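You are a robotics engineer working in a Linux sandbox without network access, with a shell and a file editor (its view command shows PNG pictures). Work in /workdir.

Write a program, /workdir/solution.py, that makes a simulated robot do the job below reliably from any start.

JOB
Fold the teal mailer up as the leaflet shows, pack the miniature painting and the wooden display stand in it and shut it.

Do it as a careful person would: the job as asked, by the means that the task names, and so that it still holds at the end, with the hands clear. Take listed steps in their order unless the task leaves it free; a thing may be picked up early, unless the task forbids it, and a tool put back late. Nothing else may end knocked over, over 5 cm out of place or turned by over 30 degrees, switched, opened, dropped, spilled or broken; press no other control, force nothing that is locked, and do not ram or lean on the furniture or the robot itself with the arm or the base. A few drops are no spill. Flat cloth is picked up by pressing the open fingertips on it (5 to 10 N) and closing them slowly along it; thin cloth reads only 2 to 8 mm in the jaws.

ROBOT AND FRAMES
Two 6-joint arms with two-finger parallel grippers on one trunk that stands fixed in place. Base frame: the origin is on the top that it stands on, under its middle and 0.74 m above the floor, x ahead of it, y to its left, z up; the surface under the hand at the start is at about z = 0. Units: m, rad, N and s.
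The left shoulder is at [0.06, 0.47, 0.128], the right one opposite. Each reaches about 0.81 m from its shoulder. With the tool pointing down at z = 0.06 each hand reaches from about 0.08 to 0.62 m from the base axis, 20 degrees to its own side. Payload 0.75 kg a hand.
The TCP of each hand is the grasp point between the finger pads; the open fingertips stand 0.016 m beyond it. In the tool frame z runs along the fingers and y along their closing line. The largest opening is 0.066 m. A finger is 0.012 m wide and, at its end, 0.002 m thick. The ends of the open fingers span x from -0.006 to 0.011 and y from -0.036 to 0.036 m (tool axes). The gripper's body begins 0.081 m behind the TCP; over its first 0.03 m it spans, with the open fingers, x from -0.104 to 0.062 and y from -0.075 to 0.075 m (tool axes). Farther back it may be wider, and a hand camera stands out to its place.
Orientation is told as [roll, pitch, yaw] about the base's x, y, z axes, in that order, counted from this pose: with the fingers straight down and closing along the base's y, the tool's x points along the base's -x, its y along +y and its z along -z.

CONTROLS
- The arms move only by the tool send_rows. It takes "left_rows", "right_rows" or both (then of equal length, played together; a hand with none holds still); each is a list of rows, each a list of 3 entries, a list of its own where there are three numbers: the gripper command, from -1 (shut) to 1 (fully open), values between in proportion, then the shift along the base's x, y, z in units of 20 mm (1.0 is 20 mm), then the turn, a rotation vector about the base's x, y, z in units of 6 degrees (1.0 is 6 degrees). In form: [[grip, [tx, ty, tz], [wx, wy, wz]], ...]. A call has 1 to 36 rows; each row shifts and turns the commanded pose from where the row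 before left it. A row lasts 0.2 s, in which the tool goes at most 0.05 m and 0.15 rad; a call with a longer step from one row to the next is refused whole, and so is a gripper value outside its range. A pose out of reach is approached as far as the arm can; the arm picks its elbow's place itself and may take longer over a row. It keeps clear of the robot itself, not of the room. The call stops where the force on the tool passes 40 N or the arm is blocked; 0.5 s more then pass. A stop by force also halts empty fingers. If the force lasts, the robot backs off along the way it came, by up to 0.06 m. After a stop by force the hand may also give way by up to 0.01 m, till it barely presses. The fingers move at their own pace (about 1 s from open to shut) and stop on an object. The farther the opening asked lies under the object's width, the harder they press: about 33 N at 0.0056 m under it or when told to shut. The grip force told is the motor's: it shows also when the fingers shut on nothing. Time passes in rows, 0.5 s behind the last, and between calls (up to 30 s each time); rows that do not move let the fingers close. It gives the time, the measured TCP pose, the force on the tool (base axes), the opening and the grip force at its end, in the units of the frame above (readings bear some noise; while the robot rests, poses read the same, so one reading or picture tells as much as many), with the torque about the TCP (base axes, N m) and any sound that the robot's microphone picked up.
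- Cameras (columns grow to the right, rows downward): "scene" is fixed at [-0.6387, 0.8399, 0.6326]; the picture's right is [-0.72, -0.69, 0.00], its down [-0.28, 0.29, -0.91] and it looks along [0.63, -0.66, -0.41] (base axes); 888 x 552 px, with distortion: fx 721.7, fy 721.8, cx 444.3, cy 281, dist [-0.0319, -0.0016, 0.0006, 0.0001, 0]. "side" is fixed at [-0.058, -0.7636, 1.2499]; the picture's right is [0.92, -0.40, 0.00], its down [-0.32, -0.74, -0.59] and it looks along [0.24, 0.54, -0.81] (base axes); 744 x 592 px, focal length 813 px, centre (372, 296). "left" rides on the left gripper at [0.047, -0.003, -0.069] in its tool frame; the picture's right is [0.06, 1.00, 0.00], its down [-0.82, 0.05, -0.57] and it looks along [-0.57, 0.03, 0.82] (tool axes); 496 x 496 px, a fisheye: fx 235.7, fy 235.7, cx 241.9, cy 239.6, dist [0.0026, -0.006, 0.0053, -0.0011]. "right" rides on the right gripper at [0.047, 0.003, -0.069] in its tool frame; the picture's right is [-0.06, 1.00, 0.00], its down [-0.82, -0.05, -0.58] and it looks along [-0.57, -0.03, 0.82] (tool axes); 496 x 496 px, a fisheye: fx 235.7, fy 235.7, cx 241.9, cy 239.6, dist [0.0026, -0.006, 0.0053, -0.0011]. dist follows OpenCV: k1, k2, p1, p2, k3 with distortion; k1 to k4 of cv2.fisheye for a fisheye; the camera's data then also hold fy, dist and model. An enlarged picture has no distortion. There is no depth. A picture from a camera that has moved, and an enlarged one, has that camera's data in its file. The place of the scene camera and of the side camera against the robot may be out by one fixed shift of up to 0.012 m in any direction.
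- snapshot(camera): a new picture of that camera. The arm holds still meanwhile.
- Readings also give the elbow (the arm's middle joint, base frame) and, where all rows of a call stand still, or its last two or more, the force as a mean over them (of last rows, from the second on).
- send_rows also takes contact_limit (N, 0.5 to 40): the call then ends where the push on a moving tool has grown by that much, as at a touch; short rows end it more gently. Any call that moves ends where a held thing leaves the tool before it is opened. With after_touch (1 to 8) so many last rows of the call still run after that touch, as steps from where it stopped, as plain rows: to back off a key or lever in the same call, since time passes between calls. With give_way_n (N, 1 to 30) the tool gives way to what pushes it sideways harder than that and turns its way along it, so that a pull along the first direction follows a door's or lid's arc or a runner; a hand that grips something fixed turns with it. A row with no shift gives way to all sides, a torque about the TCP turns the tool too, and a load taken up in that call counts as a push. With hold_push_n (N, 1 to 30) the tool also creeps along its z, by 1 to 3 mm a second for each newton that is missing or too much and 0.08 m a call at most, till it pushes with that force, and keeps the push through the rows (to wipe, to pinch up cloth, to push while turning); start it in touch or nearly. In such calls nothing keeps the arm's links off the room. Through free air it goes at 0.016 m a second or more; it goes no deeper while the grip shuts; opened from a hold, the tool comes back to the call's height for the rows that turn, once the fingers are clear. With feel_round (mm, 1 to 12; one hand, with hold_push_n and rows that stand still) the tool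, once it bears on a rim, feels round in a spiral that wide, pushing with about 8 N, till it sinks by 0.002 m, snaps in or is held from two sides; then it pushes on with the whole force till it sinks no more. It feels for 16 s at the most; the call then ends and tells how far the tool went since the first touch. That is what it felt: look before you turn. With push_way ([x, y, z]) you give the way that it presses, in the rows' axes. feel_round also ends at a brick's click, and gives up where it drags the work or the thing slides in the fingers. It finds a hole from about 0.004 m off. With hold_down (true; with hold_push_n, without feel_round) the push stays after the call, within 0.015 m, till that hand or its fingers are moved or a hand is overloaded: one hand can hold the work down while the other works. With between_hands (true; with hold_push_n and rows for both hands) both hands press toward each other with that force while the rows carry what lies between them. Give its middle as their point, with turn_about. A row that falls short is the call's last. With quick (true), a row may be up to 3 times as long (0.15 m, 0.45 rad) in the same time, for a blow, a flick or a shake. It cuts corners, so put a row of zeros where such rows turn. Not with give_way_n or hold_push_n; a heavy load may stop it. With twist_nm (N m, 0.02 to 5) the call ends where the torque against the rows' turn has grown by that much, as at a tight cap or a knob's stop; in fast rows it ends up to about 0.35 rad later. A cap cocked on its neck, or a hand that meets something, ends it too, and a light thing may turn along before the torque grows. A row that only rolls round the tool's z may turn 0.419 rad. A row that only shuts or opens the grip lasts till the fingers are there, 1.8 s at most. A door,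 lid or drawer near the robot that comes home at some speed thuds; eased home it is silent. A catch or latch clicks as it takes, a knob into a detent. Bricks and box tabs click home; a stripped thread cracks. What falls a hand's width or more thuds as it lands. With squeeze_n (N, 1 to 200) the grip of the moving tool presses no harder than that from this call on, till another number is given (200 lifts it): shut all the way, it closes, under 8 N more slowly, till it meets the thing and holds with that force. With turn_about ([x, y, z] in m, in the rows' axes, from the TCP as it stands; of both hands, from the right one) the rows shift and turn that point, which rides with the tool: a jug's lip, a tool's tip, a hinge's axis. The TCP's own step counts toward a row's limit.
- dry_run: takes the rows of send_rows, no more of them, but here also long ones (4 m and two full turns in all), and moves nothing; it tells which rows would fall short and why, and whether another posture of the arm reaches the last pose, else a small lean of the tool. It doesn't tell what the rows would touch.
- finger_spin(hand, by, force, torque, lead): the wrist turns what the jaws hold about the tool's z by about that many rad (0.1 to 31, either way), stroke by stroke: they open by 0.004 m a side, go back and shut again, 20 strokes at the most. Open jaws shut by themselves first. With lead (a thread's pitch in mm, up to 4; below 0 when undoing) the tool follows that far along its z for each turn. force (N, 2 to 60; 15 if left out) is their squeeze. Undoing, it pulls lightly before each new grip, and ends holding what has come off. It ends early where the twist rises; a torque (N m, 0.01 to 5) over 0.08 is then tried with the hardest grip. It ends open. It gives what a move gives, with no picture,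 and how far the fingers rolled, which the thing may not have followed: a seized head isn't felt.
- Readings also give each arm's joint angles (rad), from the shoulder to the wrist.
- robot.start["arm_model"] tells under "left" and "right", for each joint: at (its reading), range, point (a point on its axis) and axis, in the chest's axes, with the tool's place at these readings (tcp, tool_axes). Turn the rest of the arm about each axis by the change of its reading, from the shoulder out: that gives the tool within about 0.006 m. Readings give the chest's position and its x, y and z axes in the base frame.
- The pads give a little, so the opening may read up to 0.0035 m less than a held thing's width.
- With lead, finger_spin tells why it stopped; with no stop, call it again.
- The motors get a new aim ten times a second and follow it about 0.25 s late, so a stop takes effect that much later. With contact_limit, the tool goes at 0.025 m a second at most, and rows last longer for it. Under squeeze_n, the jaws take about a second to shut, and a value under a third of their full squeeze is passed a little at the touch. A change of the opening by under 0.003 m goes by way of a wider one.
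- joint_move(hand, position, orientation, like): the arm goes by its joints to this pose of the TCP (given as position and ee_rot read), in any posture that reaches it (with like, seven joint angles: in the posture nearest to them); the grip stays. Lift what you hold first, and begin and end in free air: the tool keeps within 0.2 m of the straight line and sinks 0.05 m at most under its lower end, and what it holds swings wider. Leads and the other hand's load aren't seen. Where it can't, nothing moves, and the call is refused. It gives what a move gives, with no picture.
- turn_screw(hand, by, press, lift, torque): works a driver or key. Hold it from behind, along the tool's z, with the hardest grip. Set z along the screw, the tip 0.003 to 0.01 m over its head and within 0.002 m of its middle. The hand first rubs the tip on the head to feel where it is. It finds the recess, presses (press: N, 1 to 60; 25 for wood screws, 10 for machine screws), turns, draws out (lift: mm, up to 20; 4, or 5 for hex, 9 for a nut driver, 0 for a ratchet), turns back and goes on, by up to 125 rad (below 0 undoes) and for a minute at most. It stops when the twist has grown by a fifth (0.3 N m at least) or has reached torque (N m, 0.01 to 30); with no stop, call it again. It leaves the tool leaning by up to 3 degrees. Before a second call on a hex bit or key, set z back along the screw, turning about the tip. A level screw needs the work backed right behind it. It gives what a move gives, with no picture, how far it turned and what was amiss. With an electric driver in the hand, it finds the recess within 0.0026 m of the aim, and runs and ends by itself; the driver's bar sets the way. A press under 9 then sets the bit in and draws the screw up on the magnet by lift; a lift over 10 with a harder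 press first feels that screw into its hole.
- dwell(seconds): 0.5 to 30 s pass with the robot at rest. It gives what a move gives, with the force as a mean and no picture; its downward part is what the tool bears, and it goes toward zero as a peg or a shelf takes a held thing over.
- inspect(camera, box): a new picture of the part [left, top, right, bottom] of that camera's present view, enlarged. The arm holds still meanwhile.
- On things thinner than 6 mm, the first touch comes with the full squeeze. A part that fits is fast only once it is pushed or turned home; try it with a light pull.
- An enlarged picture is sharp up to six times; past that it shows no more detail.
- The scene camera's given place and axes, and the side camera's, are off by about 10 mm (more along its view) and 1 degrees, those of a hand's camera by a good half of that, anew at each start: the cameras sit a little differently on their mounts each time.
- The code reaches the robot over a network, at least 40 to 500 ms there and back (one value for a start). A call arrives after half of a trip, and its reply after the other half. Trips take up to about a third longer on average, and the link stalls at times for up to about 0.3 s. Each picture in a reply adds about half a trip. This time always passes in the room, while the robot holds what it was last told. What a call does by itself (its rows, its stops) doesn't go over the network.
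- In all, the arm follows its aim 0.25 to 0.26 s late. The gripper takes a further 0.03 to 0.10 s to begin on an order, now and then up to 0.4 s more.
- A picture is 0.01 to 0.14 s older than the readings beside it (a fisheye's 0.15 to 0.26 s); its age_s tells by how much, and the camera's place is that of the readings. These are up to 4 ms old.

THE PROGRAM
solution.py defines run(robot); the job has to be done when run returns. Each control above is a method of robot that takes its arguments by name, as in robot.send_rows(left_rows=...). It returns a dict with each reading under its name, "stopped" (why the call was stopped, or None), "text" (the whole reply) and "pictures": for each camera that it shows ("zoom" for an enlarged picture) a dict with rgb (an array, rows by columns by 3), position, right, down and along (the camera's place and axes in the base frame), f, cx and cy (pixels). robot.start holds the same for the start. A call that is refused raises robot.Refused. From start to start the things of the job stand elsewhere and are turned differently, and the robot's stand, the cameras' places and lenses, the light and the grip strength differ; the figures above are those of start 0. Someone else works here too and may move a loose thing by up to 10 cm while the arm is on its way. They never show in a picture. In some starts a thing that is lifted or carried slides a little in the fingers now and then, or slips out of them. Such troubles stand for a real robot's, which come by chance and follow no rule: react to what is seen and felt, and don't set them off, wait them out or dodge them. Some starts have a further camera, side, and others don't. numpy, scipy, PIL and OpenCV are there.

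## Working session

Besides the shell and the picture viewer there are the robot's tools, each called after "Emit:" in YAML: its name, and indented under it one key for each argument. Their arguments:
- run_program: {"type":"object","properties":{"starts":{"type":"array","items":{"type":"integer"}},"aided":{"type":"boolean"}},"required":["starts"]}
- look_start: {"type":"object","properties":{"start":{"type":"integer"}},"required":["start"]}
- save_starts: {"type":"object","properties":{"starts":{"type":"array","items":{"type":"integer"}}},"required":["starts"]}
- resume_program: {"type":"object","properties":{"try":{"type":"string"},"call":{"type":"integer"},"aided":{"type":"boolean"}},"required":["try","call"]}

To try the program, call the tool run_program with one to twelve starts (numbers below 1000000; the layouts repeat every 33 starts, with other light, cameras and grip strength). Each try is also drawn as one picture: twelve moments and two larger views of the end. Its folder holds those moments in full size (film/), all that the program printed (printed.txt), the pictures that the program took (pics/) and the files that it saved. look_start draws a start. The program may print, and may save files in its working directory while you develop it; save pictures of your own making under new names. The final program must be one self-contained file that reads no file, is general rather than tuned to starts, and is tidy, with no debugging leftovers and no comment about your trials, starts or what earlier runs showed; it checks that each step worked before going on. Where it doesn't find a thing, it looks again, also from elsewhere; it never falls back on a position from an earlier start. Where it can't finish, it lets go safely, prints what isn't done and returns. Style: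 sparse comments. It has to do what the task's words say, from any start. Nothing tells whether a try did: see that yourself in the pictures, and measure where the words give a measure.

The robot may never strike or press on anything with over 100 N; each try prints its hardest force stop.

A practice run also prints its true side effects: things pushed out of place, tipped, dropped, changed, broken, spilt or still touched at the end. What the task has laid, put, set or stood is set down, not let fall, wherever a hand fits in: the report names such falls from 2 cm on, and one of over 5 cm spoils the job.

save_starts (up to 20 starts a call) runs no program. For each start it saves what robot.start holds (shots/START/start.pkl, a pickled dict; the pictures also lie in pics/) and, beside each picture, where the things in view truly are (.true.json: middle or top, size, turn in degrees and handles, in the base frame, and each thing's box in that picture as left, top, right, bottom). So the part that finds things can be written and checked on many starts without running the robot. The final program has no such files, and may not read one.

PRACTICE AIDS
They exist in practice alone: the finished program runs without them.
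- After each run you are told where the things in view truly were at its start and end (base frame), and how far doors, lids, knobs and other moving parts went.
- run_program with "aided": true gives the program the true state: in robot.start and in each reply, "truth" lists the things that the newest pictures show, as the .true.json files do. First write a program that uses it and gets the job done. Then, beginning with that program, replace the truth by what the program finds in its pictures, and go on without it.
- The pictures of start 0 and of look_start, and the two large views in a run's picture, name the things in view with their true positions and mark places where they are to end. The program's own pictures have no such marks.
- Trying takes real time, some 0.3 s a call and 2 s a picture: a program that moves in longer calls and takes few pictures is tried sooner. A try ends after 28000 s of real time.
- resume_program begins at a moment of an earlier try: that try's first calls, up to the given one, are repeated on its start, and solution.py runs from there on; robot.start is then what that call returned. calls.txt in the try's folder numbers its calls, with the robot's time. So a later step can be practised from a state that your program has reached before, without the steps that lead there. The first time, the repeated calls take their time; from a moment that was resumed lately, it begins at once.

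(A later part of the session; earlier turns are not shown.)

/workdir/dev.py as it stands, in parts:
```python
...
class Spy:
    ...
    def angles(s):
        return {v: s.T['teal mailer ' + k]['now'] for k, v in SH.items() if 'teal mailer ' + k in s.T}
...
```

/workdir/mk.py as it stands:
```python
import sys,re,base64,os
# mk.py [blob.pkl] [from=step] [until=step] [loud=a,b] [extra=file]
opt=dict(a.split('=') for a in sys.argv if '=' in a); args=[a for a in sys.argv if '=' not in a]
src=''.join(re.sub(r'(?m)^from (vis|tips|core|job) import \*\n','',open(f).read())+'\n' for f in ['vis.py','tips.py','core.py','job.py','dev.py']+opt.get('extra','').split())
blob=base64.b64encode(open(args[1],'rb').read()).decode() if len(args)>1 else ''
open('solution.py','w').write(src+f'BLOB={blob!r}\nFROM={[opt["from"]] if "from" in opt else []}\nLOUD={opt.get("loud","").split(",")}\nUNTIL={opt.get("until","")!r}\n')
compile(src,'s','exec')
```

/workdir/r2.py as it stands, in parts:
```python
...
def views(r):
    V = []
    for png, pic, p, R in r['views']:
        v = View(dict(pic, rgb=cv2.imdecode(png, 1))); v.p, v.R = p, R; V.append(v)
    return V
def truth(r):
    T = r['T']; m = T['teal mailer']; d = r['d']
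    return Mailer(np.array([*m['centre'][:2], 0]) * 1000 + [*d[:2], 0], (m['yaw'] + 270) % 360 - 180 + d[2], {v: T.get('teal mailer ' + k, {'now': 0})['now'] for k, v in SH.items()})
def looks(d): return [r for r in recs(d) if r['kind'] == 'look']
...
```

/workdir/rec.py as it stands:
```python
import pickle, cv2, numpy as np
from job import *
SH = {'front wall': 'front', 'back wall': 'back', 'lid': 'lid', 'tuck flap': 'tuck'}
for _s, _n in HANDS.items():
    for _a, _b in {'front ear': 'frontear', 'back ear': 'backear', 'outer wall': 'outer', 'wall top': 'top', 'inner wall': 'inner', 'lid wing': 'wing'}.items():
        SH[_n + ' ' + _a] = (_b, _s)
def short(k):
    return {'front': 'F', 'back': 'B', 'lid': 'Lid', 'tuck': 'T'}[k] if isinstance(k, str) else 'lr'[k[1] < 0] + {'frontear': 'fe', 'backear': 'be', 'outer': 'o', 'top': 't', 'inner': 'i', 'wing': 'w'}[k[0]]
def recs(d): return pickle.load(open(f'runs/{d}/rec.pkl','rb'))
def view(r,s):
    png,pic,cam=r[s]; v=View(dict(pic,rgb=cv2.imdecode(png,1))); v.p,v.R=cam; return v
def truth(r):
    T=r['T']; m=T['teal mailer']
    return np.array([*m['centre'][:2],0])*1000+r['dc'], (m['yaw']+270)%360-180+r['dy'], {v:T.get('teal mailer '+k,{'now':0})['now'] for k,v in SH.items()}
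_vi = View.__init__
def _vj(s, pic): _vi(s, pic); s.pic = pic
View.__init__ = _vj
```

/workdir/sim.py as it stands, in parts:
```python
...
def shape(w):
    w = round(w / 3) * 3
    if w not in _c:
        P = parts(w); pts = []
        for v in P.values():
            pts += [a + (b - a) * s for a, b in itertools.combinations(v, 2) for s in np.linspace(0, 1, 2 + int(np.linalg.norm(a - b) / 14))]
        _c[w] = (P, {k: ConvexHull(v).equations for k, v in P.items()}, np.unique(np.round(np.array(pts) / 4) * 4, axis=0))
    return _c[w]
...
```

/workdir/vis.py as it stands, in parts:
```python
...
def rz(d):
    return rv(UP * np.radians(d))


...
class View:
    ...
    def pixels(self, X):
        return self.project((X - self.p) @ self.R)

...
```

Emit:
run_program:
  starts: [241]
  aided: true

```text
start 241: the program ran to its end; ended at 696 s after 290 calls; force stops 0; side effects: none; picture: runs/088_start241/film.png
truly, at the start (base frame, m): teal mailer middle [0.158, 0.003, 0.002], turned -93.0 degrees; miniature painting middle [0.434, 0.265, 0.008], turned -21.0 degrees; teal mailer inside top [0.162, 0.002, 0.003], turned -93.0 degrees; wooden display stand middle [0.146, -0.337, 0.008], turned -123.0 degrees; teal mailer left lid wing middle [0.361, 0.112, 0.002], turned to 0.0 degrees (shut 90.0, open 0.0); teal mailer left back ear middle [0.263, 0.132, 0.002], turned to 0.0 degrees (shut 90.0, open 0.0); teal mailer lid middle [0.352, -0.008, 0.002], turned to -0.0 degrees (shut 90.0, open 0.0); leaflet middle [0.485, -0.361, 0.133], turned -93.0 degrees; blue colour block middle [0.488, 0.17, 0.008], turned -177.0 degrees; orange colour block middle [0.288, -0.29, 0.008], turned -7.0 degrees; teal mailer back wall middle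 [0.256, -0.003, 0.002], turned to -0.0 degrees (shut 90.0, open 0.0); teal mailer right lid wing middle [0.347, -0.129, 0.002], turned to 0.0 degrees (shut 90.0, open 0.0); teal mailer tuck flap middle [0.445, -0.014, 0.002], turned to -0.0 degrees (shut 90.0, open 0.0); teal mailer left outer wall middle [0.166, 0.142, 0.002], turned to 0.0 degrees (shut 90.0, open 0.0); teal mailer right back ear middle [0.247, -0.137, 0.002], turned to 0.0 degrees (shut 90.0, open 0.0); teal mailer left wall top middle [0.168, 0.177, 0.002], turned to 0.0 degrees (shut 90.0, open 0.0)
truly, at the end (base frame, m): teal mailer middle [0.253, 0.003, 0.002], turned -95.0 degrees; miniature painting middle [0.434, 0.265, 0.008], turned -21.0 degrees; teal mailer inside top [0.257, 0.003, 0.003], turned -95.0 degrees; wooden display stand middle [0.146, -0.337, 0.008], turned -123.0 degrees; teal mailer right lid wing middle [0.311, -0.123, 0.131], turned to 1.3 degrees (shut 90.0, open 0.0); teal mailer left lid wing middle [0.325, 0.116, 0.131], turned to 20.7 degrees (shut 90.0, open 0.0); teal mailer left wall top middle [0.263, 0.108, 0.064], turned to 93.8 degrees (shut 90.0, open 0.0); teal mailer right wall top middle [0.243, -0.102, 0.065], turned to 80.4 degrees (shut 90.0, open 0.0); teal mailer tuck flap middle [0.323, -0.003, 0.222], turned to 0.2 degrees (shut 90.0, open 0.0); teal mailer left front ear middle [0.224, 0.111, 0.033], turned to 89.6 degrees (shut 90.0, open 0.0); teal mailer left outer wall middle [0.263, 0.111, 0.033], turned to 89.6 degrees (shut 90.0, open 0.0); teal mailer right front ear middle [0.205, -0.098, 0.033], turned to 89.6 degrees (shut 90.0, open 0.0); teal mailer left inner wall middle [0.262, 0.104, 0.033], turned to 85.6 degrees (shut 90.0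, open 0.0); orange colour block middle [0.288, -0.29, 0.008], turned -7.0 degrees; teal mailer right outer wall middle [0.243, -0.105, 0.033], turned to 89.6 degrees (shut 90.0, open 0.0); teal mailer right inner wall middle [0.243, -0.098, 0.035], turned to 98.8 degrees (shut 90.0, open 0.0)
truly, parts that move: teal mailer left lid wing turns from 90 (shut) to 0 (open) degrees: 0 at the start, 0 to 49.2 on the way, 20.7 at the end; teal mailer left back ear turns from 90 (shut) to 0 (open) degrees: 0 at the start, 0 to 136.8 on the way, 89.6 at the end; teal mailer lid turns from 90 (shut) to 0 (open) degrees: -0 at the start, -0.6 to 15.1 on the way, 2.1 at the end; teal mailer back wall turns from 90 (shut) to 0 (open) degrees: -0 at the start, -0.1 to 130.5 on the way, 88 at the end; teal mailer right lid wing turns from 90 (shut) to 0 (open) degrees: 0 at the start, 0 to 15.1 on the way, 1.3 at the end; teal mailer tuck flap turns from 90 (shut) to 0 (open) degrees: -0 at the start, -0 to 0.3 on the way, 0.2 at the end; teal mailer left outer wall turns from 90 (shut) to 0 (open) degrees: 0 at the start, 0 to 90.4 on the way, 89.6 at the end; teal mailer right back ear turns from 90 (shut) to 0 (open) degrees: 0 at the start, -0.2 to 141.6 on the way, 89.6 at the end
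```

```bash
cd /workdir && sed -n '12,80p' runs/088_start241/log.txt | cut -c1-170; echo; cut -c1-170 runs/087_start247/log.txt | sed -n '12,90p'
```

```text
> fold in the right ears @196 F=80 B=65 rfe=79 rbe=81   
197 L[-24 243 66] e[1 1 1] F[0 1 1] w39.7 R[-86 -47 91] e[-3 0 -2] F[0 -4 1] w33.1  
198 L[-24 243 20] e[1 1 1] F[2 0 2] w39.7 R[-72 -35 47] e[2 0 1] F[0 0 2] w33.1  
199 R[-73 -36 44] e[1 -1 -2] F[0 -4 3] w2.2 rfe=78 M=250,7,2,-5,t0 
200 R[-74 -37 72] e[1 -2 -2] F[0 0 -3] w2.2 F=68 M=248,5,16,-6,t12 
201 L[-27 214 19] e[-2 1 -1] F[-2 1 1] w39.7  
202 R[-70 -37 45] e[-1 -2 -2] F[-1 -6 18] w2.2 F=87 lo=4 lt=2 li=2 M=249,5,2,-6,t0 
203 L[-23 99 129] e[-1 0 -1] F[-3 3 -2] w39.9 lfe=89 lbe=86 lo=83 lt=7 li=6 
204 dwell lbe=87 lo=84 lt=6
205 L[-25 235 89] e[0 -1 0] F[4 -2 -1] w40.0 lfe=84 lbe=77 lo=44 lt=1 li=1 
206 R[-71 -53 118] e[0 0 -1] F[0 0 -4] w36.4  
> raise the left wall @211    
212 R[117 -164 112] e[-2 -1 -3] F[0 -1 1] w40.0 Lid=1 
213 R[106 -81 92] e[-2 1 0] F[-2 -3 1] w40.0  
214 R[109 -81 91] e[2 1 0] F[-3 -3 2] w1.8 B=64 
215 R[89 -82 99] e[1 0 0] F[3 2 -3] w1.8 B=76 Lid=3 M=250,5,2,-6,t0 
216 R[89 -82 98] e[1 0 0] F[4 6 6] w1.8 B=77 M=250,5,2,-7,t0 
217 R[89 -83 98] e[1 -1 0] F[4 4 4] w1.8  
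218 L[-2 246 79] e[0 0 2] F[1 0 2] w0.0 M=250,4,2,-7,t0 
219 L[-2 225 64] e[-2 2 -3] F[-2 3 -1] w0.0 M=249,4,2,-7,t0 
220 L[3 126 102] e[1 -3 2] F[-2 5 0] w60.9 B=76 lfe=90 lbe=91 lo=90 lt=9 li=8 M=249,3,2,-7,t0 
221 R[66 -84 101] e[3 -2 0] F[3 4 11] w1.8 B=87 Lid=8 lbe=90 lt=10 lw=19 
222 L[3 104 87] e[1 -2 0] F[0 1 3] w55.6 lt=35 li=13 lw=20 M=249,3,2,-6,t0 
223 L[3 94 65] e[1 1 -1] F[-2 4 1] w48.5 F=85 B=88 lt=72 li=11 M=249,2,2,-6,t0 
224 L[3 89 59] e[2 1 0] F[-3 3 1] w44.4 lt=88 li=10 
225 L[3 91 49] e[2 0 2] F[-3 3 3] w40.0 F=86 lfe=89 lo=89 lt=98 li=20 
226 dwell B=89 Lid=7 li=19
227 L[1 90 29] e[1 -1 2] F[-1 0 2] w37.0 li=46 
228 L[2 93 18] e[2 -1 3] F[0 -3 4] w31.7 lfe=90 li=59 M=249,2,2,-7,t0 
229 L[2 102 20] e[2 -3 6] F[2 -5 0] w8.4 lo=90 lt=71 li=109 lw=21 M=249,2,2,-6,t0 
230 L[2 102 19] e[2 -3 6] F[1 -5 23] w8.5 lt=76 li=104 
231 L[1 103 17] e[1 -1 3] F[-2 3 1] w13.6 lt=81 li=98  heard: click, click
232 L[-18 103 94] e[0 0 2] F[1 0 -3] w29.5  
233 R[63 -197 138] e[4 -1 0] F[3 2 -1] w36.7 Lid=3 M=247,2,2,-7,t0 
> roll in the left wall @238   {li: 7} 
> seat @249 Lid=2 lt=94 li=85 M=247,4,2,-7,t0  {lt: -13, li: 13} 
> raise the right wall @264 F=87 B=88 li=86 rfe=83 rbe=89 ro=44 rt=1 ri=1 M=249,3,2,-7,t0  {lt: -13, li: 12, rbe: -6} 
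265 L[-72 96 96] e[1 -1 0] F[1 0 1] w32.8 rbe=85 
266 L[-69 63 47] e[1 1 1] F[-1 3 1] w32.8  
267 L[-69 62 47] e[0 0 0] F[-2 4 3] w1.9 M=251,2,2,-7,t0 
268 L[-69 61 47] e[-1 -1 0] F[0 4 13] w1.9  
269 L[-69 61 47] e[-1 -1 0] F[-1 3 20] w1.9  
270 R[-2 -247 76] e[0 -1 0] F[0 -1 2] w0.2  
271 R[ 1 -223 65] e[1 0 -1] F[-1 -3 1] w0.2  
272 R[ 0 -127 102] e[-2 2 1] F[-1 -6 1] w63.6 rfe=90 rbe=90 ro=90 rt=11 ri=9 M=252,2,2,-7,t0 
273 R[ 1 -104 87] e[-1 1 1] F[1 -2 3] w55.2 rt=37 ri=13 
274 R[1 -93 64] e[-1 -1 -2] F[-1 -4 2] w48.3 rt=72 ri=11 
275 R[1 -90 57] e[0 -1 -1] F[-1 -5 2] w45.2 rt=88 ri=10 
276 R[1 -91 48] e[0 -1 1] F[-1 -5 4] w40.1 rt=100 ri=15 
277 dwell ri=16
278 R[1 -93 28] e[1 -1 1] F[0 -3 2] w40.2 rt=99 ri=43 
279 R[1 -96 19] e[1 -2 4] F[0 0 0] w33.5 ri=55 M=251,2,2,-7,t0 stopped in row 3 (right hand): the held thing left the tool; the commanded pose is now the measured one
280 L[-70 60 47] e[-1 -2 0] F[-1 4 15] w1.9 R[0 -95 19] e[0 -1 4] F[-1 0 4] w32.0 ri=54 M=251,1,2,-7,t0 
281 R[ 5 -105 22] e[5 0 8] F[1 2 -2] w8.6 rt=71 ri=110 M=253,3,2,-5,t0 
282 R[ 5 -104 21] e[5 1 8] F[0 2 18] w8.7 rt=80 ri=100  heard: click, click
283 R[ 2 -103 21] e[2 0 7] F[0 -7 0] w13.0 ri=99 M=253,3,2,-6,t0 
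284 R[-16 -100 99] e[1 4 7] F[0 1 -2] w30.0  
285 L[-69 106 121] e[2 -6 5] F[2 -3 -2] w35.7 M=253,3,2,-5,t0 
> roll in the right wall @290   {lt: -13, li: 12, rt: -46, ri: -9} 
UNTIL F=87 B=88 Lid=2 lfe=90 lbe=90 lo=90 lt=94 li=86 lw=21 rfe=90 rbe=90 ro=90 rt=80 ri=99 rw=1 M=253,3,2,-5,t0

> lift the lid @99 B=39 Lid=1 lw=28   
> drag @116 B=34 M=223,-3,2,13,t0   
> drag @130 M=232,7,2,8,t0   
> drag @143 B=35 M=238,11,2,5,t0   
> raise the front wall @159 F=24 B=31 Lid=0 lfe=-2 M=239,9,2,5,t0   
> fold up the back wall @176 B=71 Lid=1 lfe=-1 lw=25   
> fold up the front wall @195 F=89 lfe=-19 rfe=-19 M=240,10,2,5,t0   
> fold in the left ears @221 F=78 B=65 lfe=79 lbe=82 M=239,6,2,4,t0   
> fold in the right ears @250 F=79 B=64 Lid=0 rfe=79 rbe=78   
> raise the left wall @265 F=87 lfe=84 lo=44 lt=1 li=1 M=236,4,2,3,t0   
284 L[1 100 16] e[1 -5 3] F[1 -6 17] w8.6 F=86 B=91 Lid=5 lfe=90 lbe=90 lo=90 lt=80 li=100 lw=22 M=238,-2,2,3,t0  heard: click, click
> roll in the left wall @292 Lid=1 li=99 M=236,-1,2,2,t0  {li: 6} 
> seat @303 lt=93 li=86  {lt: -12, li: 12} 
> raise the right wall @318 F=87 B=86 rfe=84 rbe=89 ro=44 rt=1 ri=1 M=234,1,2,3,t0  {lt: -12, li: 12, rbe: -7} 
> roll in the right wall @343 rfe=90 rbe=90 ro=90 rt=81 ri=98 M=233,3,2,3,t0  {lt: -12, li: 11, rt: -39, ri: -5} 
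> seat @359 rt=90 ri=89 M=234,2,2,3,t0  {lt: -12, li: 11, rt: -9, ri: 9} 
360 R[-13 -106 124] e[-2 -3 1] F[-2 -5 -1] w0.1  
361 R[ 2 -100 75] e[2 2 1] F[0 1 1] w0.1  
362 R[ 0 -102 67] e[0 1 1] F[0 0 21] w0.1 rt=94 ri=86 
363 R[ 0 -102 67] e[0 1 0] F[1 3 16] w0.1  
365 R[-6 -103 88] e[-1 -1 -4] F[1 0 -2] w0.1 rt=93 M=234,1,2,3,t0 
366 R[0 -91 12] e[0 -1 -2] F[1 1 2] w40.0 M=234,3,2,3,t0 
367 R[-1 -104 12] e[-1 1 -2] F[2 5 0] w8.3 ri=87 
368 R[ 0 -105 10] e[0 0 -3] F[1 3 16] w8.7 M=235,2,2,3,t0 
369 R[ 0 -105 10] e[0 -1 -4] F[-2 -3 -1] w12.6 rt=92 
370 R[-19 -103 87] e[-1 0 -5] F[0 0 -3] w29.4  
> seat @375   {lt: -11, li: 11, rt: -11, ri: 11} 
> seat @391 Lid=0 li=87 rt=91 ri=89 M=236,4,2,3,t0  {lt: -11, li: 11, rt: -10, ri: 9} 
The right tabs were not heard to click home, but the wall stands.
  survey painting [366. 301. -95.] [ 9. -1. -1.]
  spot painting [366. 301. -95.] [ 7. -2. -1.]
  spot painting [366. 301. -95.] [ 7. -1. -1.]
  spot painting [234.  42.   4.] [10.  0. -2.]
  packed painting [-0. 36.] 1 37.948172776296964
> pack the painting @422 M=236,6,2,3,t0  {lt: -11, li: 11, rt: -10, ri: 9} 
  survey display stand [ 213. -343.  177.] [6. 1. 3.]
  spot display stand [ 213. -343.  177.] [7. 2. 1.]
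  spot display stand [ 213. -343.  177.] [7. 2. 1.]
  spot display stand [235. -31.   3.] [8. 1. 1.]
  packed display stand [ -3. -35.] 0 -36.85469551962414
> pack the display stand @453 M=236,4,2,3,t0  {lt: -11, li: 11, rt: -10, ri: 9} 
> bend the wings @466 Lid=-1 lw=54 rw=52 M=233,5,2,3,t0  {lt: -11, li: 11, rt: -10, ri: 9} 
> bend the tuck @484 Lid=1 T=53 rt=90 M=234,8,2,2,t0  {lt: -11, li: 11, rt: -10, ri: 9} 
> crease the right wing @500 lw=53 rw=89 M=236,11,2,4,t0  {lt: -11, li: 11, rt: -10, ri: 9} 
> crease the left wing @516 F=88 Lid=-1 lw=91 rt=93 ri=86 M=235,6,2,6,t0  {lt: -11, li: 11, rt: -13, ri: 12} 
> slide_box @526 M=233,14,2,-4,t0  {lt: -11, li: 11, rt: -13, ri: 12} 
527 L[-2 143 108] e[-2 3 -3] F[1 0 1] w0.1  
528 L[0 104 76] e[0 0 0] F[-2 2 1] w0.1  
529 L[-1 103 66] e[-1 -1 -1] F[1 -1 13] w0.1  
530 L[-1 103 66] e[-1 -1 0] F[0 -1 20] w0.1 lt=94 li=86 
531 R[93 -7 266] e[2 4 4] F[0 1 3] w44.3 lt=95 
532 R[73 8 216] e[-2 -2 -4] F[6 7 2] w44.3 Lid=0 T=55 
533 R[52 9 192] e[1 -1 -1] F[5 6 5] w53.3 Lid=8 T=80 
534 R[-5 9 141] e[8 -1 7] F[2 4 6] w53.9 B=90 Lid=31 T=110 
535 R[-21 9 98] e[11 -1 6] F[-2 1 0] w55.5 B=91 Lid=56 T=120 stopped in row 9 (right hand): the held thing left the tool; the commanded pose is now the measured one
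536 L[-1 104 66] e[-1 0 0] F[2 -5 10] w0.1 R[-17 10 102] e[15 0 11] F[0 2 4] w50.9 Lid=52 T=125 li=85 
537 R[-22 12 86] e[10 2 16] F[0 2 4] w56.2 Lid=63 T=121 
538 R[-40 12 98] e[12 2 16] F[1 -5 2] w64.2 Lid=71 T=71 
539 R[-47 9 81] e[9 -1 7] F[3 3 7] w63.8 Lid=84 T=57 
540 dwell Lid=85 T=54
541 R[-49 11 98] e[7 1 12] F[0 0 -2] w63.8 Lid=73 T=56 
542 L[5 152 124] e[5 -2 9] F[4 -3 -1] w0.1 R[-41 -17 159] e[4 3 11] F[-1 1 -3] w63.8 Lid=52 T=57 lt=94 
> tuck the lid in @547   {lt: -12, li: 13, rt: -13, ri: 12} 
> tuck the lid in @567 Lid=91 T=89  {lt: -12, li: 13, rt: -13, ri: 12} 
DONE 1372.0 F=88 B=91 Lid=91 T=89 lfe=90 lbe=90 lo=90 lt=94 li=85 lw=91 rfe=90 rbe=90 ro=90 rt=93 ri=86 rw=89 M=233,14,2,-4,t0
```

```bash
cd /workdir && ls runs/087_start241/film runs/087_start241/pics | head -60 | tr '\n' ' '; sed -n '212,230p' runs/087_start241/calls.txt | tr '\n' ';'; echo; sed -n '212,230p' runs/088_start241/calls.txt | tr '\n' ';'; echo;  grep -h "raise the front wall" runs/08[3467]_*/log.txt | grep -o "Lid=[0-9-]*" | sort | uniq -c
```

```text
runs/087_start241/film: 00_0s.png 01_48s.png 02_85s.png 03_126s.png 04_176s.png 05_256s.png 06_384s.png 07_516s.png 08_665s.png 09_733s.png 10_802s.png 11_863s.png  runs/087_start241/pics: 000_left.json 000_left.png 000_right.json 000_right.png 000_scene.json 000_scene.png 000_side.json 000_side.png 003_left.json 003_left.png 004_right.json 004_right.png 008_left.json 008_left.png 009_right.json 009_right.png 013_left.json 013_left.png 014_right.json 014_right.png 018_left.json 018_left.png 019_right.json 019_right.png 023_left.json 023_left.png 024_right.json 024_right.png 028_left.json 028_left.png 029_right.json 029_right.png 033_left.json 033_left.png 034_right.json 034_right.png 041_left.json 041_left.png 042_right.json 042_right.png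 043_scene.json 043_scene.png 064_left.json 064_left.png 065_right.json 212 492.1 s send_rows;213 493.8 s send_rows;214 495.2 s send_rows;215 497.0 s send_rows;216 498.3 s send_rows;217 499.2 s send_rows;218 503.6 s send_rows;219 504.8 s send_rows;220 509.5 s send_rows;221 511.3 s send_rows;222 513.5 s send_rows;223 515.5 s send_rows;224 516.6 s send_rows;225 518.2 s send_rows;226 523.0 s dwell;227 524.3 s send_rows;228 525.6 s send_rows;229 527.4 s send_rows;230 528.7 s send_rows;
212 500.2 s send_rows;213 501.9 s send_rows;214 503.4 s send_rows;215 504.9 s send_rows;216 506.3 s send_rows;217 507.2 s send_rows;218 511.6 s send_rows;219 512.7 s send_rows;220 517.6 s send_rows;221 519.4 s send_rows;222 521.6 s send_rows;223 523.6 s send_rows;224 525.2 s send_rows;225 526.9 s send_rows;226 531.6 s dwell;227 533.7 s send_rows;228 535.1 s send_rows;229 537.8 s send_rows;230 540.4 s send_rows;
      3 Lid=-1
     19 Lid=0
      2 Lid=6
      1 Lid=8
```

View /workdir/runs/087_start241/film.png

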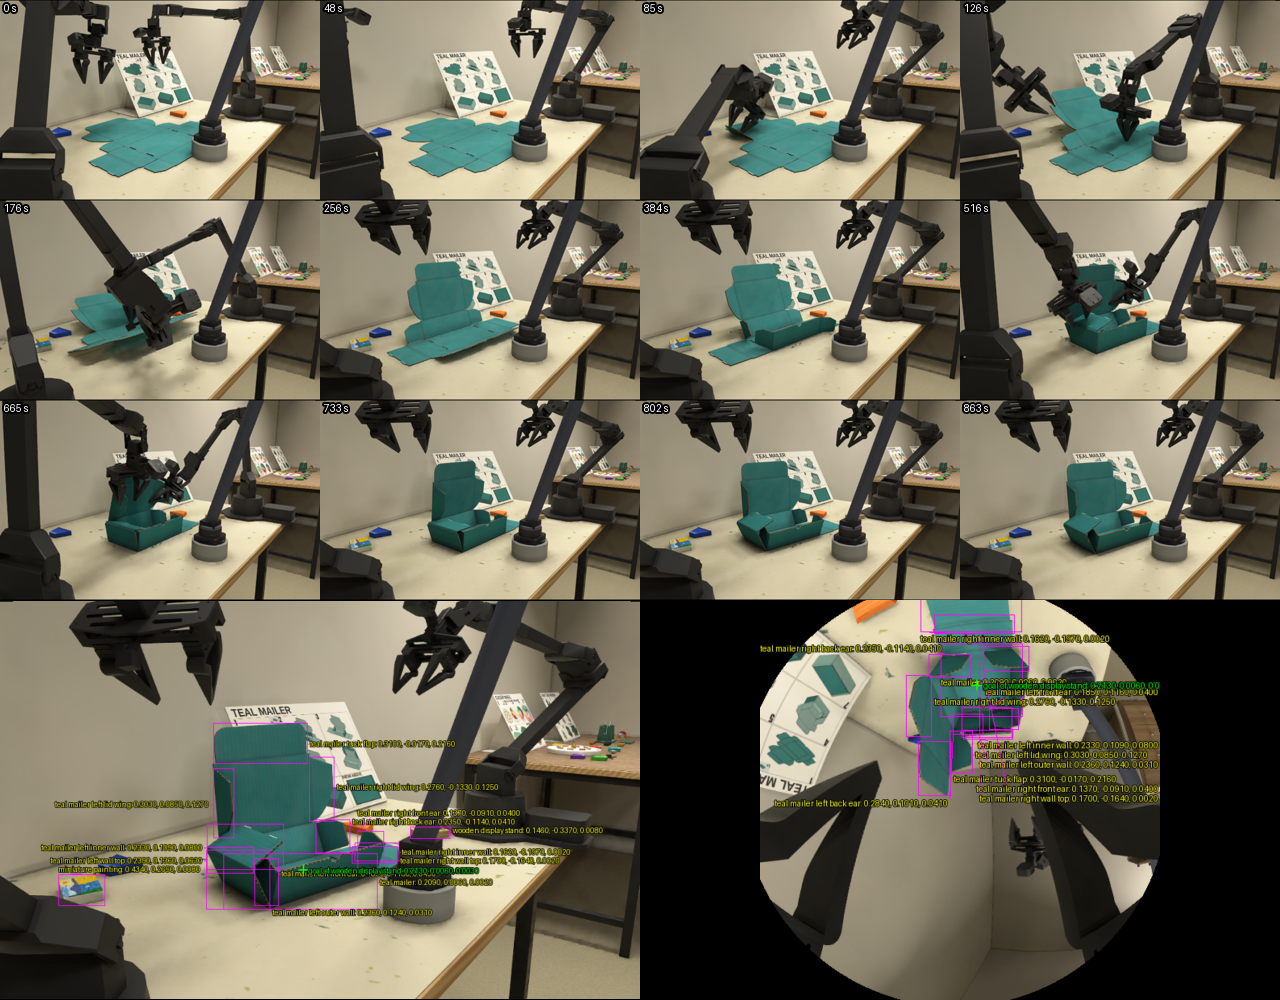

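```bash
cd /workdir && python3 -c "
import cv2,numpy as np
a=cv2.imread('runs/087_start241/film/07_516s.png'); print(a.shape)
h,w=a.shape[:2]
c=a[int(h*.2):int(h*.9),int(w*.15):int(w*.75)]
cv2.imwrite('/tmp/a.png',cv2.resize(c,None,fx=1.8,fy=1.8,interpolation=cv2.INTER_CUBIC))"; grep -h -B1 -A0 "raise the front wall" runs/08[3467]_*/log.txt | grep "Lid=[5-9]" | cut -c1-120; grep -l "raise the front wall.*Lid=[5-9]" runs/0[78]*/log.txt
```

```text
(400, 640, 3)
> raise the front wall @141 F=23 B=37 Lid=6 ro=1 rw=1 M=246,34,2,-1,t0   
> raise the front wall @119 F=23 B=32 Lid=6 ro=1 rw=1   
> raise the front wall @103 F=23 B=32 Lid=8 lw=28 ro=1 rw=1 M=244,8,2,-7,t0   
runs/080_start109/log.txt
runs/083_start196/log.txt
runs/086_start241/log.txt
runs/087_start241/log.txt
```

View /tmp/a.png

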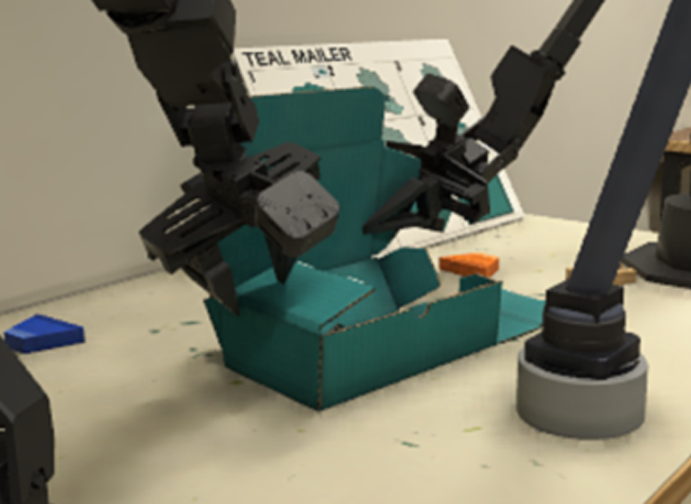

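```bash
cd /workdir && grep -n "LEAF\|POLE =\|WALL =" sim.py | cut -c1-260; python3 - <<'E'
from r2 import *
import glob,os
for d in sorted(glob.glob('runs/08[034678]_*')):
    d=os.path.basename(d)
    try: L=looks(d)
    except Exception: continue
    for i,r in enumerate(L):
        if 'raise the front' in r['name'] and abs(truth(r).angles['front'])>10:
            T=r['T']; lf=T.get('leaflet'); m=T['teal mailer']
            if not lf: break
            c=np.array(lf['centre'][:2])*1000; mc=np.array(m['centre'][:2])*1000; yaw=(m['yaw']+270)%360-180
            corner=c+rz(lf['yaw']+90)[:2,:2]@[-96,210]
            u,v=(corner-mc)@rz(yaw)[:2,:2]
            print(d[:3],d[9:],'leaf corner uv',round(u),round(v),'B0',round(truth(L[i-1]).angles['back']),'Lid',round(truth(r).angles['lid']),end=' | ' if i%1 else '\n')
            break
E
```

```text
36:POLE = np.array([(50 * cs(a), 50 * sn(a), z) for a in range(0, 360, 20) for z in range(0, 90, 12)] + [(48 - .36 * z + 25 * cs(a), 25 * sn(a), z) for a in range(0, 360, 30) for z in range(85, 500, 12)])
38:LEAF = np.array([(425 + .4 * z, y, z) for y in range(-500, -60, 15) for z in range(0, 270, 15)])
39:WALL = np.array([(650, y, z) for y in range(-200, 700, 20) for z in range(0, 420, 20)])
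61:            for nm, O in (('pole', POLE), ('leaf', LEAF), ('wall', WALL)):
080 101 leaf corner uv 206 -114 B0 33 Lid 0
080 104 leaf corner uv 207 -109 B0 33 Lid 0
080 105 leaf corner uv 176 -108 B0 35 Lid 0
080 109 leaf corner uv 172 -131 B0 30 Lid 5
080 112 leaf corner uv 188 -149 B0 32 Lid 0
080 114 leaf corner uv 172 -117 B0 33 Lid 0
080 53 leaf corner uv 212 -200 B0 34 Lid 0
083 165 leaf corner uv 187 -127 B0 34 Lid 0
083 173 leaf corner uv 143 -163 B0 36 Lid 0
083 188 leaf corner uv 198 -131 B0 36 Lid 0
083 189 leaf corner uv 176 -149 B0 33 Lid 0
083 191 leaf corner uv 193 -101 B0 34 Lid 0
083 192 leaf corner uv 175 -209 B0 35 Lid 0
083 193 leaf corner uv 215 -98 B0 34 Lid -1
083 195 leaf corner uv 189 -147 B0 33 Lid 0
083 196 leaf corner uv 181 -113 B0 34 Lid 6
083 197 leaf corner uv 209 -118 B0 32 Lid 0
084 193 leaf corner uv 214 -98 B0 34 Lid 0
084 194 leaf corner uv 169 -225 B0 33 Lid 0
084 195 leaf corner uv 190 -151 B0 33 Lid 0
084 226 leaf corner uv 204 -103 B0 35 Lid 0
084 227 leaf corner uv 171 -229 B0 35 Lid 0
084 228 leaf corner uv 187 -154 B0 35 Lid 0
086 1032 leaf corner uv 184 -203 B0 36 Lid 0
086 232 leaf corner uv 203 -115 B0 33 Lid 0
086 233 leaf corner uv 204 -113 B0 35 Lid 0
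086 235 leaf corner uv 159 -213 B0 32 Lid 0
086 237 leaf corner uv 177 -131 B0 34 Lid 0
086 241 leaf corner uv 177 -128 B0 30 Lid 6
086 242 leaf corner uv 199 -208 B0 36 Lid 0
086 243 leaf corner uv 195 -141 B0 32 Lid 0
086 244 leaf corner uv 197 -142 B0 32 Lid 0
086 245 leaf corner uv 193 -125 B0 35 Lid 0
086 246 leaf corner uv 171 -152 B0 36 Lid -1
087 232 leaf corner uv 205 -110 B0 35 Lid 0
087 237 leaf corner uv 172 -142 B0 35 Lid 0
087 241 leaf corner uv 174 -134 B0 30 Lid 8
087 247 leaf corner uv 183 -225 B0 35 Lid 0
087 248 leaf corner uv 173 -123 B0 36 Lid 0
087 249 leaf corner uv 167 -152 B0 35 Lid -1
087 250 leaf corner uv 149 -144 B0 36 Lid 0
087 251 leaf corner uv 215 -200 B0 35 Lid 0
087 252 leaf corner uv 190 -133 B0 33 Lid 0
088 241 leaf corner uv 168 -139 B0 31 Lid 1
```

```bash
cd /workdir && python3 - <<'E'
from r2 import *
L=looks('087_start241')
r=[x for x in L if 'raise the front' in x['name']][0]; r0=L[L.index(r)-1] if False else [x for x in L if x['call']<r['call']][-1]
lf=r['T']['leaflet']; print(lf, r['d'])
c=np.array(lf['centre'])*1000+[*r['d'][:2],0]; R=rz(lf['yaw']); s=np.array(lf['size'])*500
P=np.array([c+R@(s*[a,b,z]) for a in(-1,1) for b in (-1,1) for z in(-1,1)])
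ims=[]
for v in views(r0):
    im=cv2.resize(v.pic['rgb'],None,fx=1.6,fy=1.6)
    for i in range(8):
        for j in range(i):
            if bin(i^j).count('1')==1:
                q=v.pixels(np.linspace(P[i],P[j],30))*1.6
                cv2.polylines(im,[q.round().astype(np.int32)],False,(255,0,0),1)
    ims.append(im[::-1,::-1])
cv2.imwrite('/tmp/a.png',np.hstack(ims)[...,::-1])
E
```

```text
{'centre': [0.485, -0.361, 0.133], 'yaw': -93.0, 'now': None, 'size': [0.42, 0.193, 0.265], 'tilt': 0} [-6.9  3.6  0.3]
```

View /tmp/a.png

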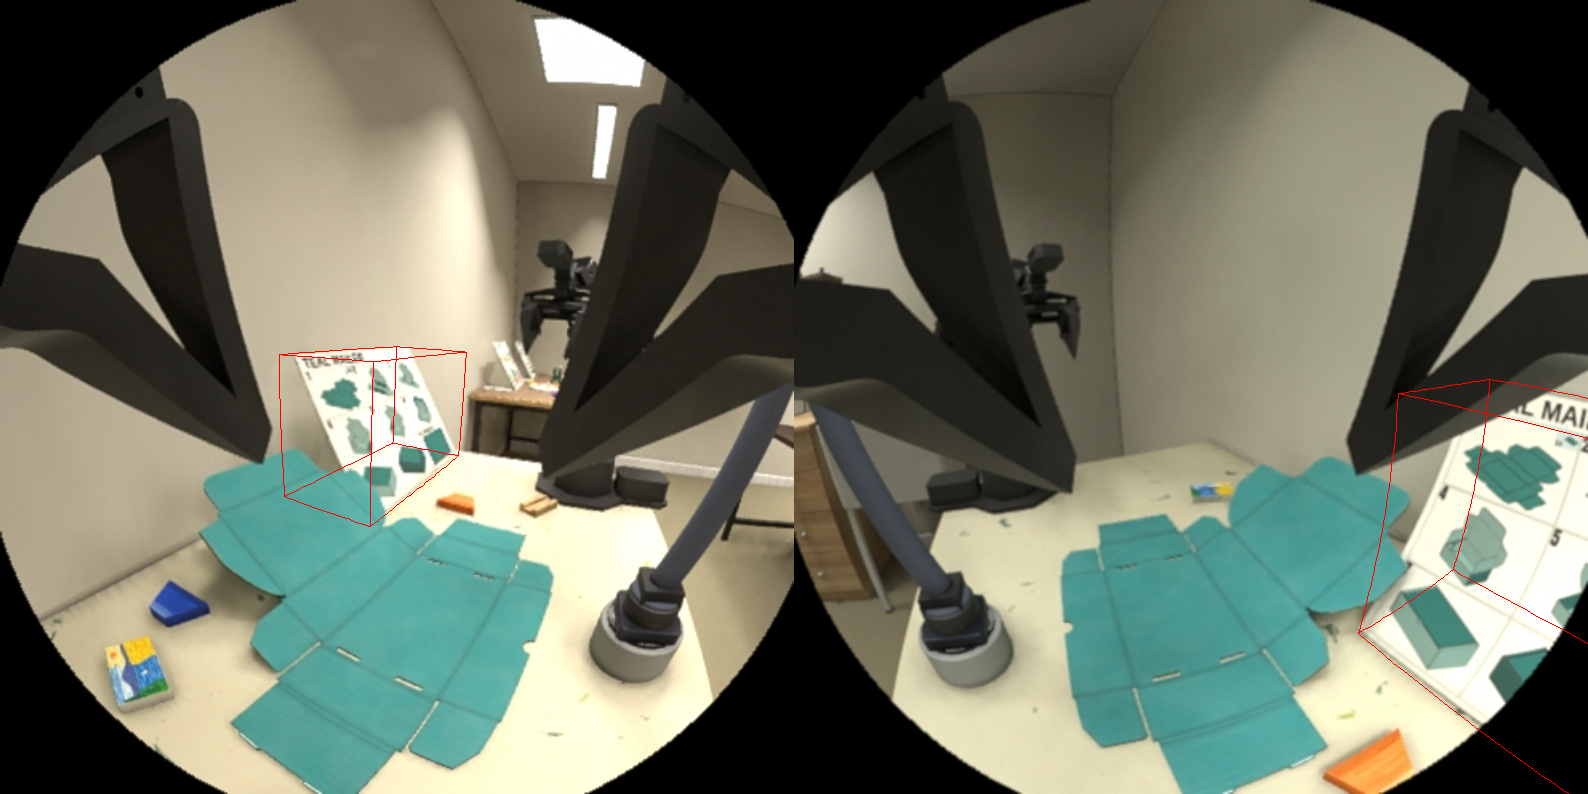

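```bash
cd /workdir && python3 mk.py loud=raise_the_front until=raise_the_front
```

```text
(no output)
```

Emit:
run_program:
  starts: [241,105,196]
  aided: true

```text
start 241: the program ran to its end; ended at 203 s after 104 calls; force stops 0; side effects: none; picture: runs/089_start241/film.png
truly, at the start (base frame, m): teal mailer middle [0.158, 0.003, 0.002], turned -93.0 degrees; miniature painting middle [0.434, 0.265, 0.008], turned -21.0 degrees; teal mailer inside top [0.162, 0.002, 0.003], turned -93.0 degrees; wooden display stand middle [0.146, -0.337, 0.008], turned -123.0 degrees; teal mailer left lid wing middle [0.361, 0.112, 0.002], turned to 0.0 degrees (shut 90.0, open 0.0); teal mailer left back ear middle [0.263, 0.132, 0.002], turned to 0.0 degrees (shut 90.0, open 0.0); teal mailer lid middle [0.352, -0.008, 0.002], turned to -0.0 degrees (shut 90.0, open 0.0); leaflet middle [0.485, -0.361, 0.133], turned -93.0 degrees; blue colour block middle [0.488, 0.17, 0.008], turned -177.0 degrees; orange colour block middle [0.288, -0.29, 0.008], turned -7.0 degrees; teal mailer back wall middle [0.256, -0.003, 0.002], turned to -0.0 degrees (shut 90.0, open 0.0); teal mailer right lid wing middle [0.347, -0.129, 0.002], turned to 0.0 degrees (shut 90.0, open 0.0); teal mailer tuck flap middle [0.445, -0.014, 0.002], turned to -0.0 degrees (shut 90.0, open 0.0); teal mailer left outer wall middle [0.166, 0.142, 0.002], turned to 0.0 degrees (shut 90.0, open 0.0); teal mailer right back ear middle [0.247, -0.137, 0.002], turned to 0.0 degrees (shut 90.0, open 0.0); teal mailer left wall top middle [0.168, 0.177, 0.002], turned to 0.0 degrees (shut 90.0, open 0.0)
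truly, at the end (base frame, m): teal mailer middle [0.246, 0.004, 0.002], turned -97.0 degrees; miniature painting middle [0.434, 0.265, 0.008], turned -21.0 degrees; teal mailer inside top [0.25, 0.004, 0.003], turned -97.0 degrees; wooden display stand middle [0.146, -0.337, 0.008], turned -123.0 degrees; teal mailer left front ear middle [0.17, 0.15, 0.013], turned to 0.0 degrees (shut 90.0, open 0.0); teal mailer right inner wall middle [0.219, -0.203, 0.003], turned to -0.0 degrees (shut 90.0, open 0.0); orange colour block middle [0.288, -0.29, 0.008], turned -7.0 degrees; teal mailer right wall top middle [0.223, -0.169, 0.002], turned to -0.0 degrees (shut 90.0, open 0.0); teal mailer left inner wall middle [0.273, 0.212, 0.002], turned to -0.0 degrees (shut 90.0, open 0.0); teal mailer right front ear middle [0.135, -0.117, 0.013], turned to 0.0 degrees (shut 90.0, open 0.0); teal mailer left wall top middle [0.269, 0.178, 0.002], turned to -0.0 degrees (shut 90.0, open 0.0); teal mailer right outer wall middle [0.228, -0.134, 0.002], turned to 0.6 degrees (shut 90.0, open 0.0); teal mailer left outer wall middle [0.264, 0.143, 0.002], turned to 0.5 degrees (shut 90.0, open 0.0); teal mailer right back ear middle [0.32, -0.141, 0.017], turned to 0.0 degrees (shut 90.0, open 0.0); teal mailer right lid wing middle [0.401, -0.137, 0.076], turned to 1.4 degrees (shut 90.0, open 0.0); teal mailer left back ear middle [0.355, 0.126, 0.017], turned to 0.1 degrees (shut 90.0, open 0.0)
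truly, parts that move: teal mailer left lid wing turns from 90 (shut) to 0 (open) degrees: 0 at the start, 0 to 52.8 on the way, 28 at the end; teal mailer left back ear turns from 90 (shut) to 0 (open) degrees: 0 at the start, 0 to 0.1 on the way, 0.1 at the end; teal mailer lid turns from 90 (shut) to 0 (open) degrees: -0 at the start, -0.5 to 18.8 on the way, 6.2 at the end; teal mailer back wall turns from 90 (shut) to 0 (open) degrees: -0 at the start, -0.1 to 70.1 on the way, 31.7 at the end; teal mailer right lid wing turns from 90 (shut) to 0 (open) degrees: 0 at the start, 0 to 11.7 on the way, 1.4 at the end; teal mailer tuck flap turns from 90 (shut) to 0 (open) degrees: -0 at the start, -0 to 0.3 on the way, 0.3 at the end; teal mailer left outer wall turns from 90 (shut) to 0 (open) degrees: 0 at the start, 0 to 0.6 on the way, 0.5 at the end; teal mailer right back ear turns from 90 (shut) to 0 (open) degrees: 0 at the start, 0 to 0 on the way, 0 at the end

start 105: the program ran to its end; ended at 300 s after 144 calls; force stops 0; side effects: none; picture: runs/089_start105/film.png
truly, at the start (base frame, m): teal mailer middle [0.204, 0.03, 0.002], turned -68.0 degrees; miniature painting middle [0.344, 0.318, 0.008], turned -21.0 degrees; teal mailer inside top [0.207, 0.031, 0.003], turned -68.0 degrees; wooden display stand middle [0.133, -0.251, 0.008], turned 138.0 degrees; teal mailer right back ear middle [0.344, -0.058, 0.002], turned to 0.0 degrees (shut 90.0, open 0.0); teal mailer right outer wall middle [0.257, -0.1, 0.002], turned to 0.0 degrees (shut 90.0, open 0.0); teal mailer right wall top middle [0.27, -0.132, 0.002], turned to 0.0 degrees (shut 90.0, open 0.0); teal mailer right lid wing middle [0.431, -0.008,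 0.002], turned to 0.0 degrees (shut 90.0, open 0.0); teal mailer right inner wall middle [0.283, -0.164, 0.002], turned to 0.0 degrees (shut 90.0, open 0.0); teal mailer back wall middle [0.295, 0.067, 0.002], turned to -0.0 degrees (shut 90.0, open 0.0); orange colour block middle [0.338, -0.24, 0.008], turned -7.0 degrees; teal mailer lid middle [0.384, 0.103, 0.002], turned to -0.0 degrees (shut 90.0, open 0.0); teal mailer right front ear middle [0.165, -0.131, 0.002], turned to -0.0 degrees (shut 90.0, open 0.0); teal mailer left lid wing middle [0.34, 0.216, 0.002], turned to 0.0 degrees (shut 90.0, open 0.0); teal mailer left back ear middle [0.243, 0.191, 0.002], turned to 0.0 degrees (shut 90.0, open 0.0); leaflet middle [0.515, -0.306, 0.133], turned -92.0 degrees
truly, at the end (base frame, m): teal mailer middle [0.251, 0.046, 0.002], turned -89.0 degrees; miniature painting middle [0.344, 0.318, 0.008], turned -21.0 degrees; teal mailer inside top [0.255, 0.046, 0.003], turned -89.0 degrees; wooden display stand middle [0.099, -0.245, 0.008], turned 135.0 degrees; teal mailer left front ear middle [0.155, 0.18, 0.013], turned to -0.7 degrees (shut 90.0, open 0.0); teal mailer left inner wall middle [0.249, 0.256, 0.002], turned to -0.0 degrees (shut 90.0, open 0.0); teal mailer left wall top middle [0.249, 0.221, 0.002], turned to -0.0 degrees (shut 90.0, open 0.0); teal mailer left outer wall middle [0.249, 0.186, 0.002], turned to 0.2 degrees (shut 90.0, open 0.0); teal mailer right inner wall middle [0.253, -0.163, 0.002], turned to -0.0 degrees (shut 90.0, open 0.0); teal mailer right front ear middle [0.158, -0.089, 0.014], turned to 0.0 degrees (shut 90.0, open 0.0); teal mailer right wall top middle [0.253, -0.128, 0.002], turned to -0.0 degrees (shut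 90.0, open 0.0); teal mailer left lid wing middle [0.414, 0.166, 0.087], turned to 24.5 degrees (shut 90.0, open 0.0); orange colour block middle [0.338, -0.24, 0.008], turned -7.0 degrees; teal mailer left back ear middle [0.34, 0.182, 0.02], turned to 0.1 degrees (shut 90.0, open 0.0); teal mailer right outer wall middle [0.252, -0.094, 0.002], turned to 0.4 degrees (shut 90.0, open 0.0); teal mailer front wall middle [0.156, 0.045, 0.014], turned to 23.9 degrees (shut 90.0, open 0.0)
truly, parts that move: teal mailer right back ear turns from 90 (shut) to 0 (open) degrees: 0 at the start, 0 to 0 on the way, -0 at the end; teal mailer right outer wall turns from 90 (shut) to 0 (open) degrees: 0 at the start, 0 to 0.6 on the way, 0.4 at the end; teal mailer right wall top turns from 90 (shut) to 0 (open) degrees: 0 at the start, 0 to 0 on the way, -0 at the end; teal mailer right lid wing turns from 90 (shut) to 0 (open) degrees: 0 at the start, 0 to 6.6 on the way, 1.3 at the end; teal mailer right inner wall turns from 90 (shut) to 0 (open) degrees: 0 at the start, 0 to 0 on the way, -0 at the end; teal mailer back wall turns from 90 (shut) to 0 (open) degrees: -0 at the start, -0.1 to 82.8 on the way, 37.1 at the end; teal mailer lid turns from 90 (shut) to 0 (open) degrees: -0 at the start, -0.6 to 7.6 on the way, -0.1 at the end; teal mailer right front ear turns from 90 (shut) to 0 (open) degrees: -0 at the start, -0 to -0 on the way, 0 at the end

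start 196: the program ran to its end; ended at 264 s after 140 calls; force stops 0; side effects: none; picture: runs/089_start196/film.png
truly, at the start (base frame, m): teal mailer middle [0.217, 0.02, 0.002], turned -73.0 degrees; miniature painting middle [0.307, 0.279, 0.008], turned 56.0 degrees; teal mailer inside top [0.221, 0.021, 0.003], turned -73.0 degrees; wooden display stand middle [0.085, -0.268, 0.008], turned 16.0 degrees; teal mailer left lid wing middle [0.37, 0.192, 0.002], turned to 0.0 degrees (shut 90.0, open 0.0); teal mailer left back ear middle [0.271, 0.177, 0.002], turned to 0.0 degrees (shut 90.0, open 0.0); teal mailer lid middle [0.403, 0.076, 0.002], turned to -0.0 degrees (shut 90.0, open 0.0); teal mailer tuck flap middle [0.492, 0.102, 0.002], turned to -0.0 degrees (shut 90.0, open 0.0); teal mailer back wall middle [0.311, 0.048, 0.002], turned to -0.0 degrees (shut 90.0, open 0.0); teal mailer right outer wall middle [0.257, -0.114, 0.002], turned to 0.0 degrees (shut 90.0, open 0.0); blue colour block middle [0.538, 0.22, 0.008], turned -177.0 degrees; teal mailer right wall top middle [0.267, -0.147, 0.002], turned to 0.0 degrees (shut 90.0, open 0.0); teal mailer right back ear middle [0.348, -0.082, 0.002], turned to 0.0 degrees (shut 90.0, open 0.0); teal mailer right inner wall middle [0.276, -0.18, 0.002], turned to 0.0 degrees (shut 90.0, open 0.0); teal mailer left outer wall middle [0.177, 0.154, 0.002], turned to 0.0 degrees (shut 90.0, open 0.0); teal mailer right front ear middle [0.162, -0.137, 0.002], turned to -0.0 degrees (shut 90.0, open 0.0)
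truly, at the end (base frame, m): teal mailer middle [0.244, 0.017, 0.002], turned -91.0 degrees; miniature painting middle [0.368, 0.311, 0.008], turned 46.0 degrees; teal mailer inside top [0.248, 0.017, 0.003], turned -91.0 degrees; wooden display stand middle [0.085, -0.268, 0.008], turned 16.0 degrees; teal mailer left front ear middle [0.151, 0.153, 0.013], turned to 0.0 degrees (shut 90.0, open 0.0); teal mailer left inner wall middle [0.246, 0.227, 0.002], turned to 0.0 degrees (shut 90.0, open 0.0); teal mailer right inner wall middle [0.242, -0.192, 0.003], turned to -0.0 degrees (shut 90.0, open 0.0); teal mailer right front ear middle [0.149, -0.116, 0.013], turned to 0.2 degrees (shut 90.0, open 0.0); teal mailer left wall top middle [0.246, 0.192, 0.002], turned to 0.0 degrees (shut 90.0, open 0.0); teal mailer right wall top middle [0.243, -0.157, 0.002], turned to 0.0 degrees (shut 90.0, open 0.0); teal mailer left outer wall middle [0.246, 0.157, 0.002], turned to 0.1 degrees (shut 90.0, open 0.0); teal mailer right outer wall middle [0.243, -0.123, 0.002], turned to 0.6 degrees (shut 90.0, open 0.0); orange colour block middle [0.339, -0.246, 0.008], turned 8.0 degrees; teal mailer left lid wing middle [0.407, 0.134, 0.089], turned to 26.8 degrees (shut 90.0, open 0.0); teal mailer left back ear middle [0.337, 0.151, 0.019], turned to 0.2 degrees (shut 90.0, open 0.0); teal mailer right back ear middle [0.334, -0.118, 0.019], turned to -0.0 degrees (shut 90.0, open 0.0)
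truly, parts that move: teal mailer left lid wing turns from 90 (shut) to 0 (open) degrees: 0 at the start, 0 to 51.2 on the way, 26.8 at the end; teal mailer left back ear turns from 90 (shut) to 0 (open) degrees: 0 at the start, 0 to 0.2 on the way, 0.2 at the end; teal mailer lid turns from 90 (shut) to 0 (open) degrees: -0 at the start, -0.6 to 12 on the way, 4.2 at the end; teal mailer tuck flap turns from 90 (shut) to 0 (open) degrees: -0 at the start, -0 to 0.3 on the way, 0.3 at the end; teal mailer back wall turns from 90 (shut) to 0 (open) degrees: -0 at the start, -0.1 to 78.9 on the way, 35.8 at the end; teal mailer right outer wall turns from 90 (shut) to 0 (open) degrees: 0 at the start, 0 to 1.6 on the way, 0.6 at the end; teal mailer right wall top turns from 90 (shut) to 0 (open) degrees: 0 at the start, 0 to 0 on the way, 0 at the end; teal mailer right back ear turns from 90 (shut) to 0 (open) degrees: 0 at the start, 0 to 0 on the way, -0 at the end
```

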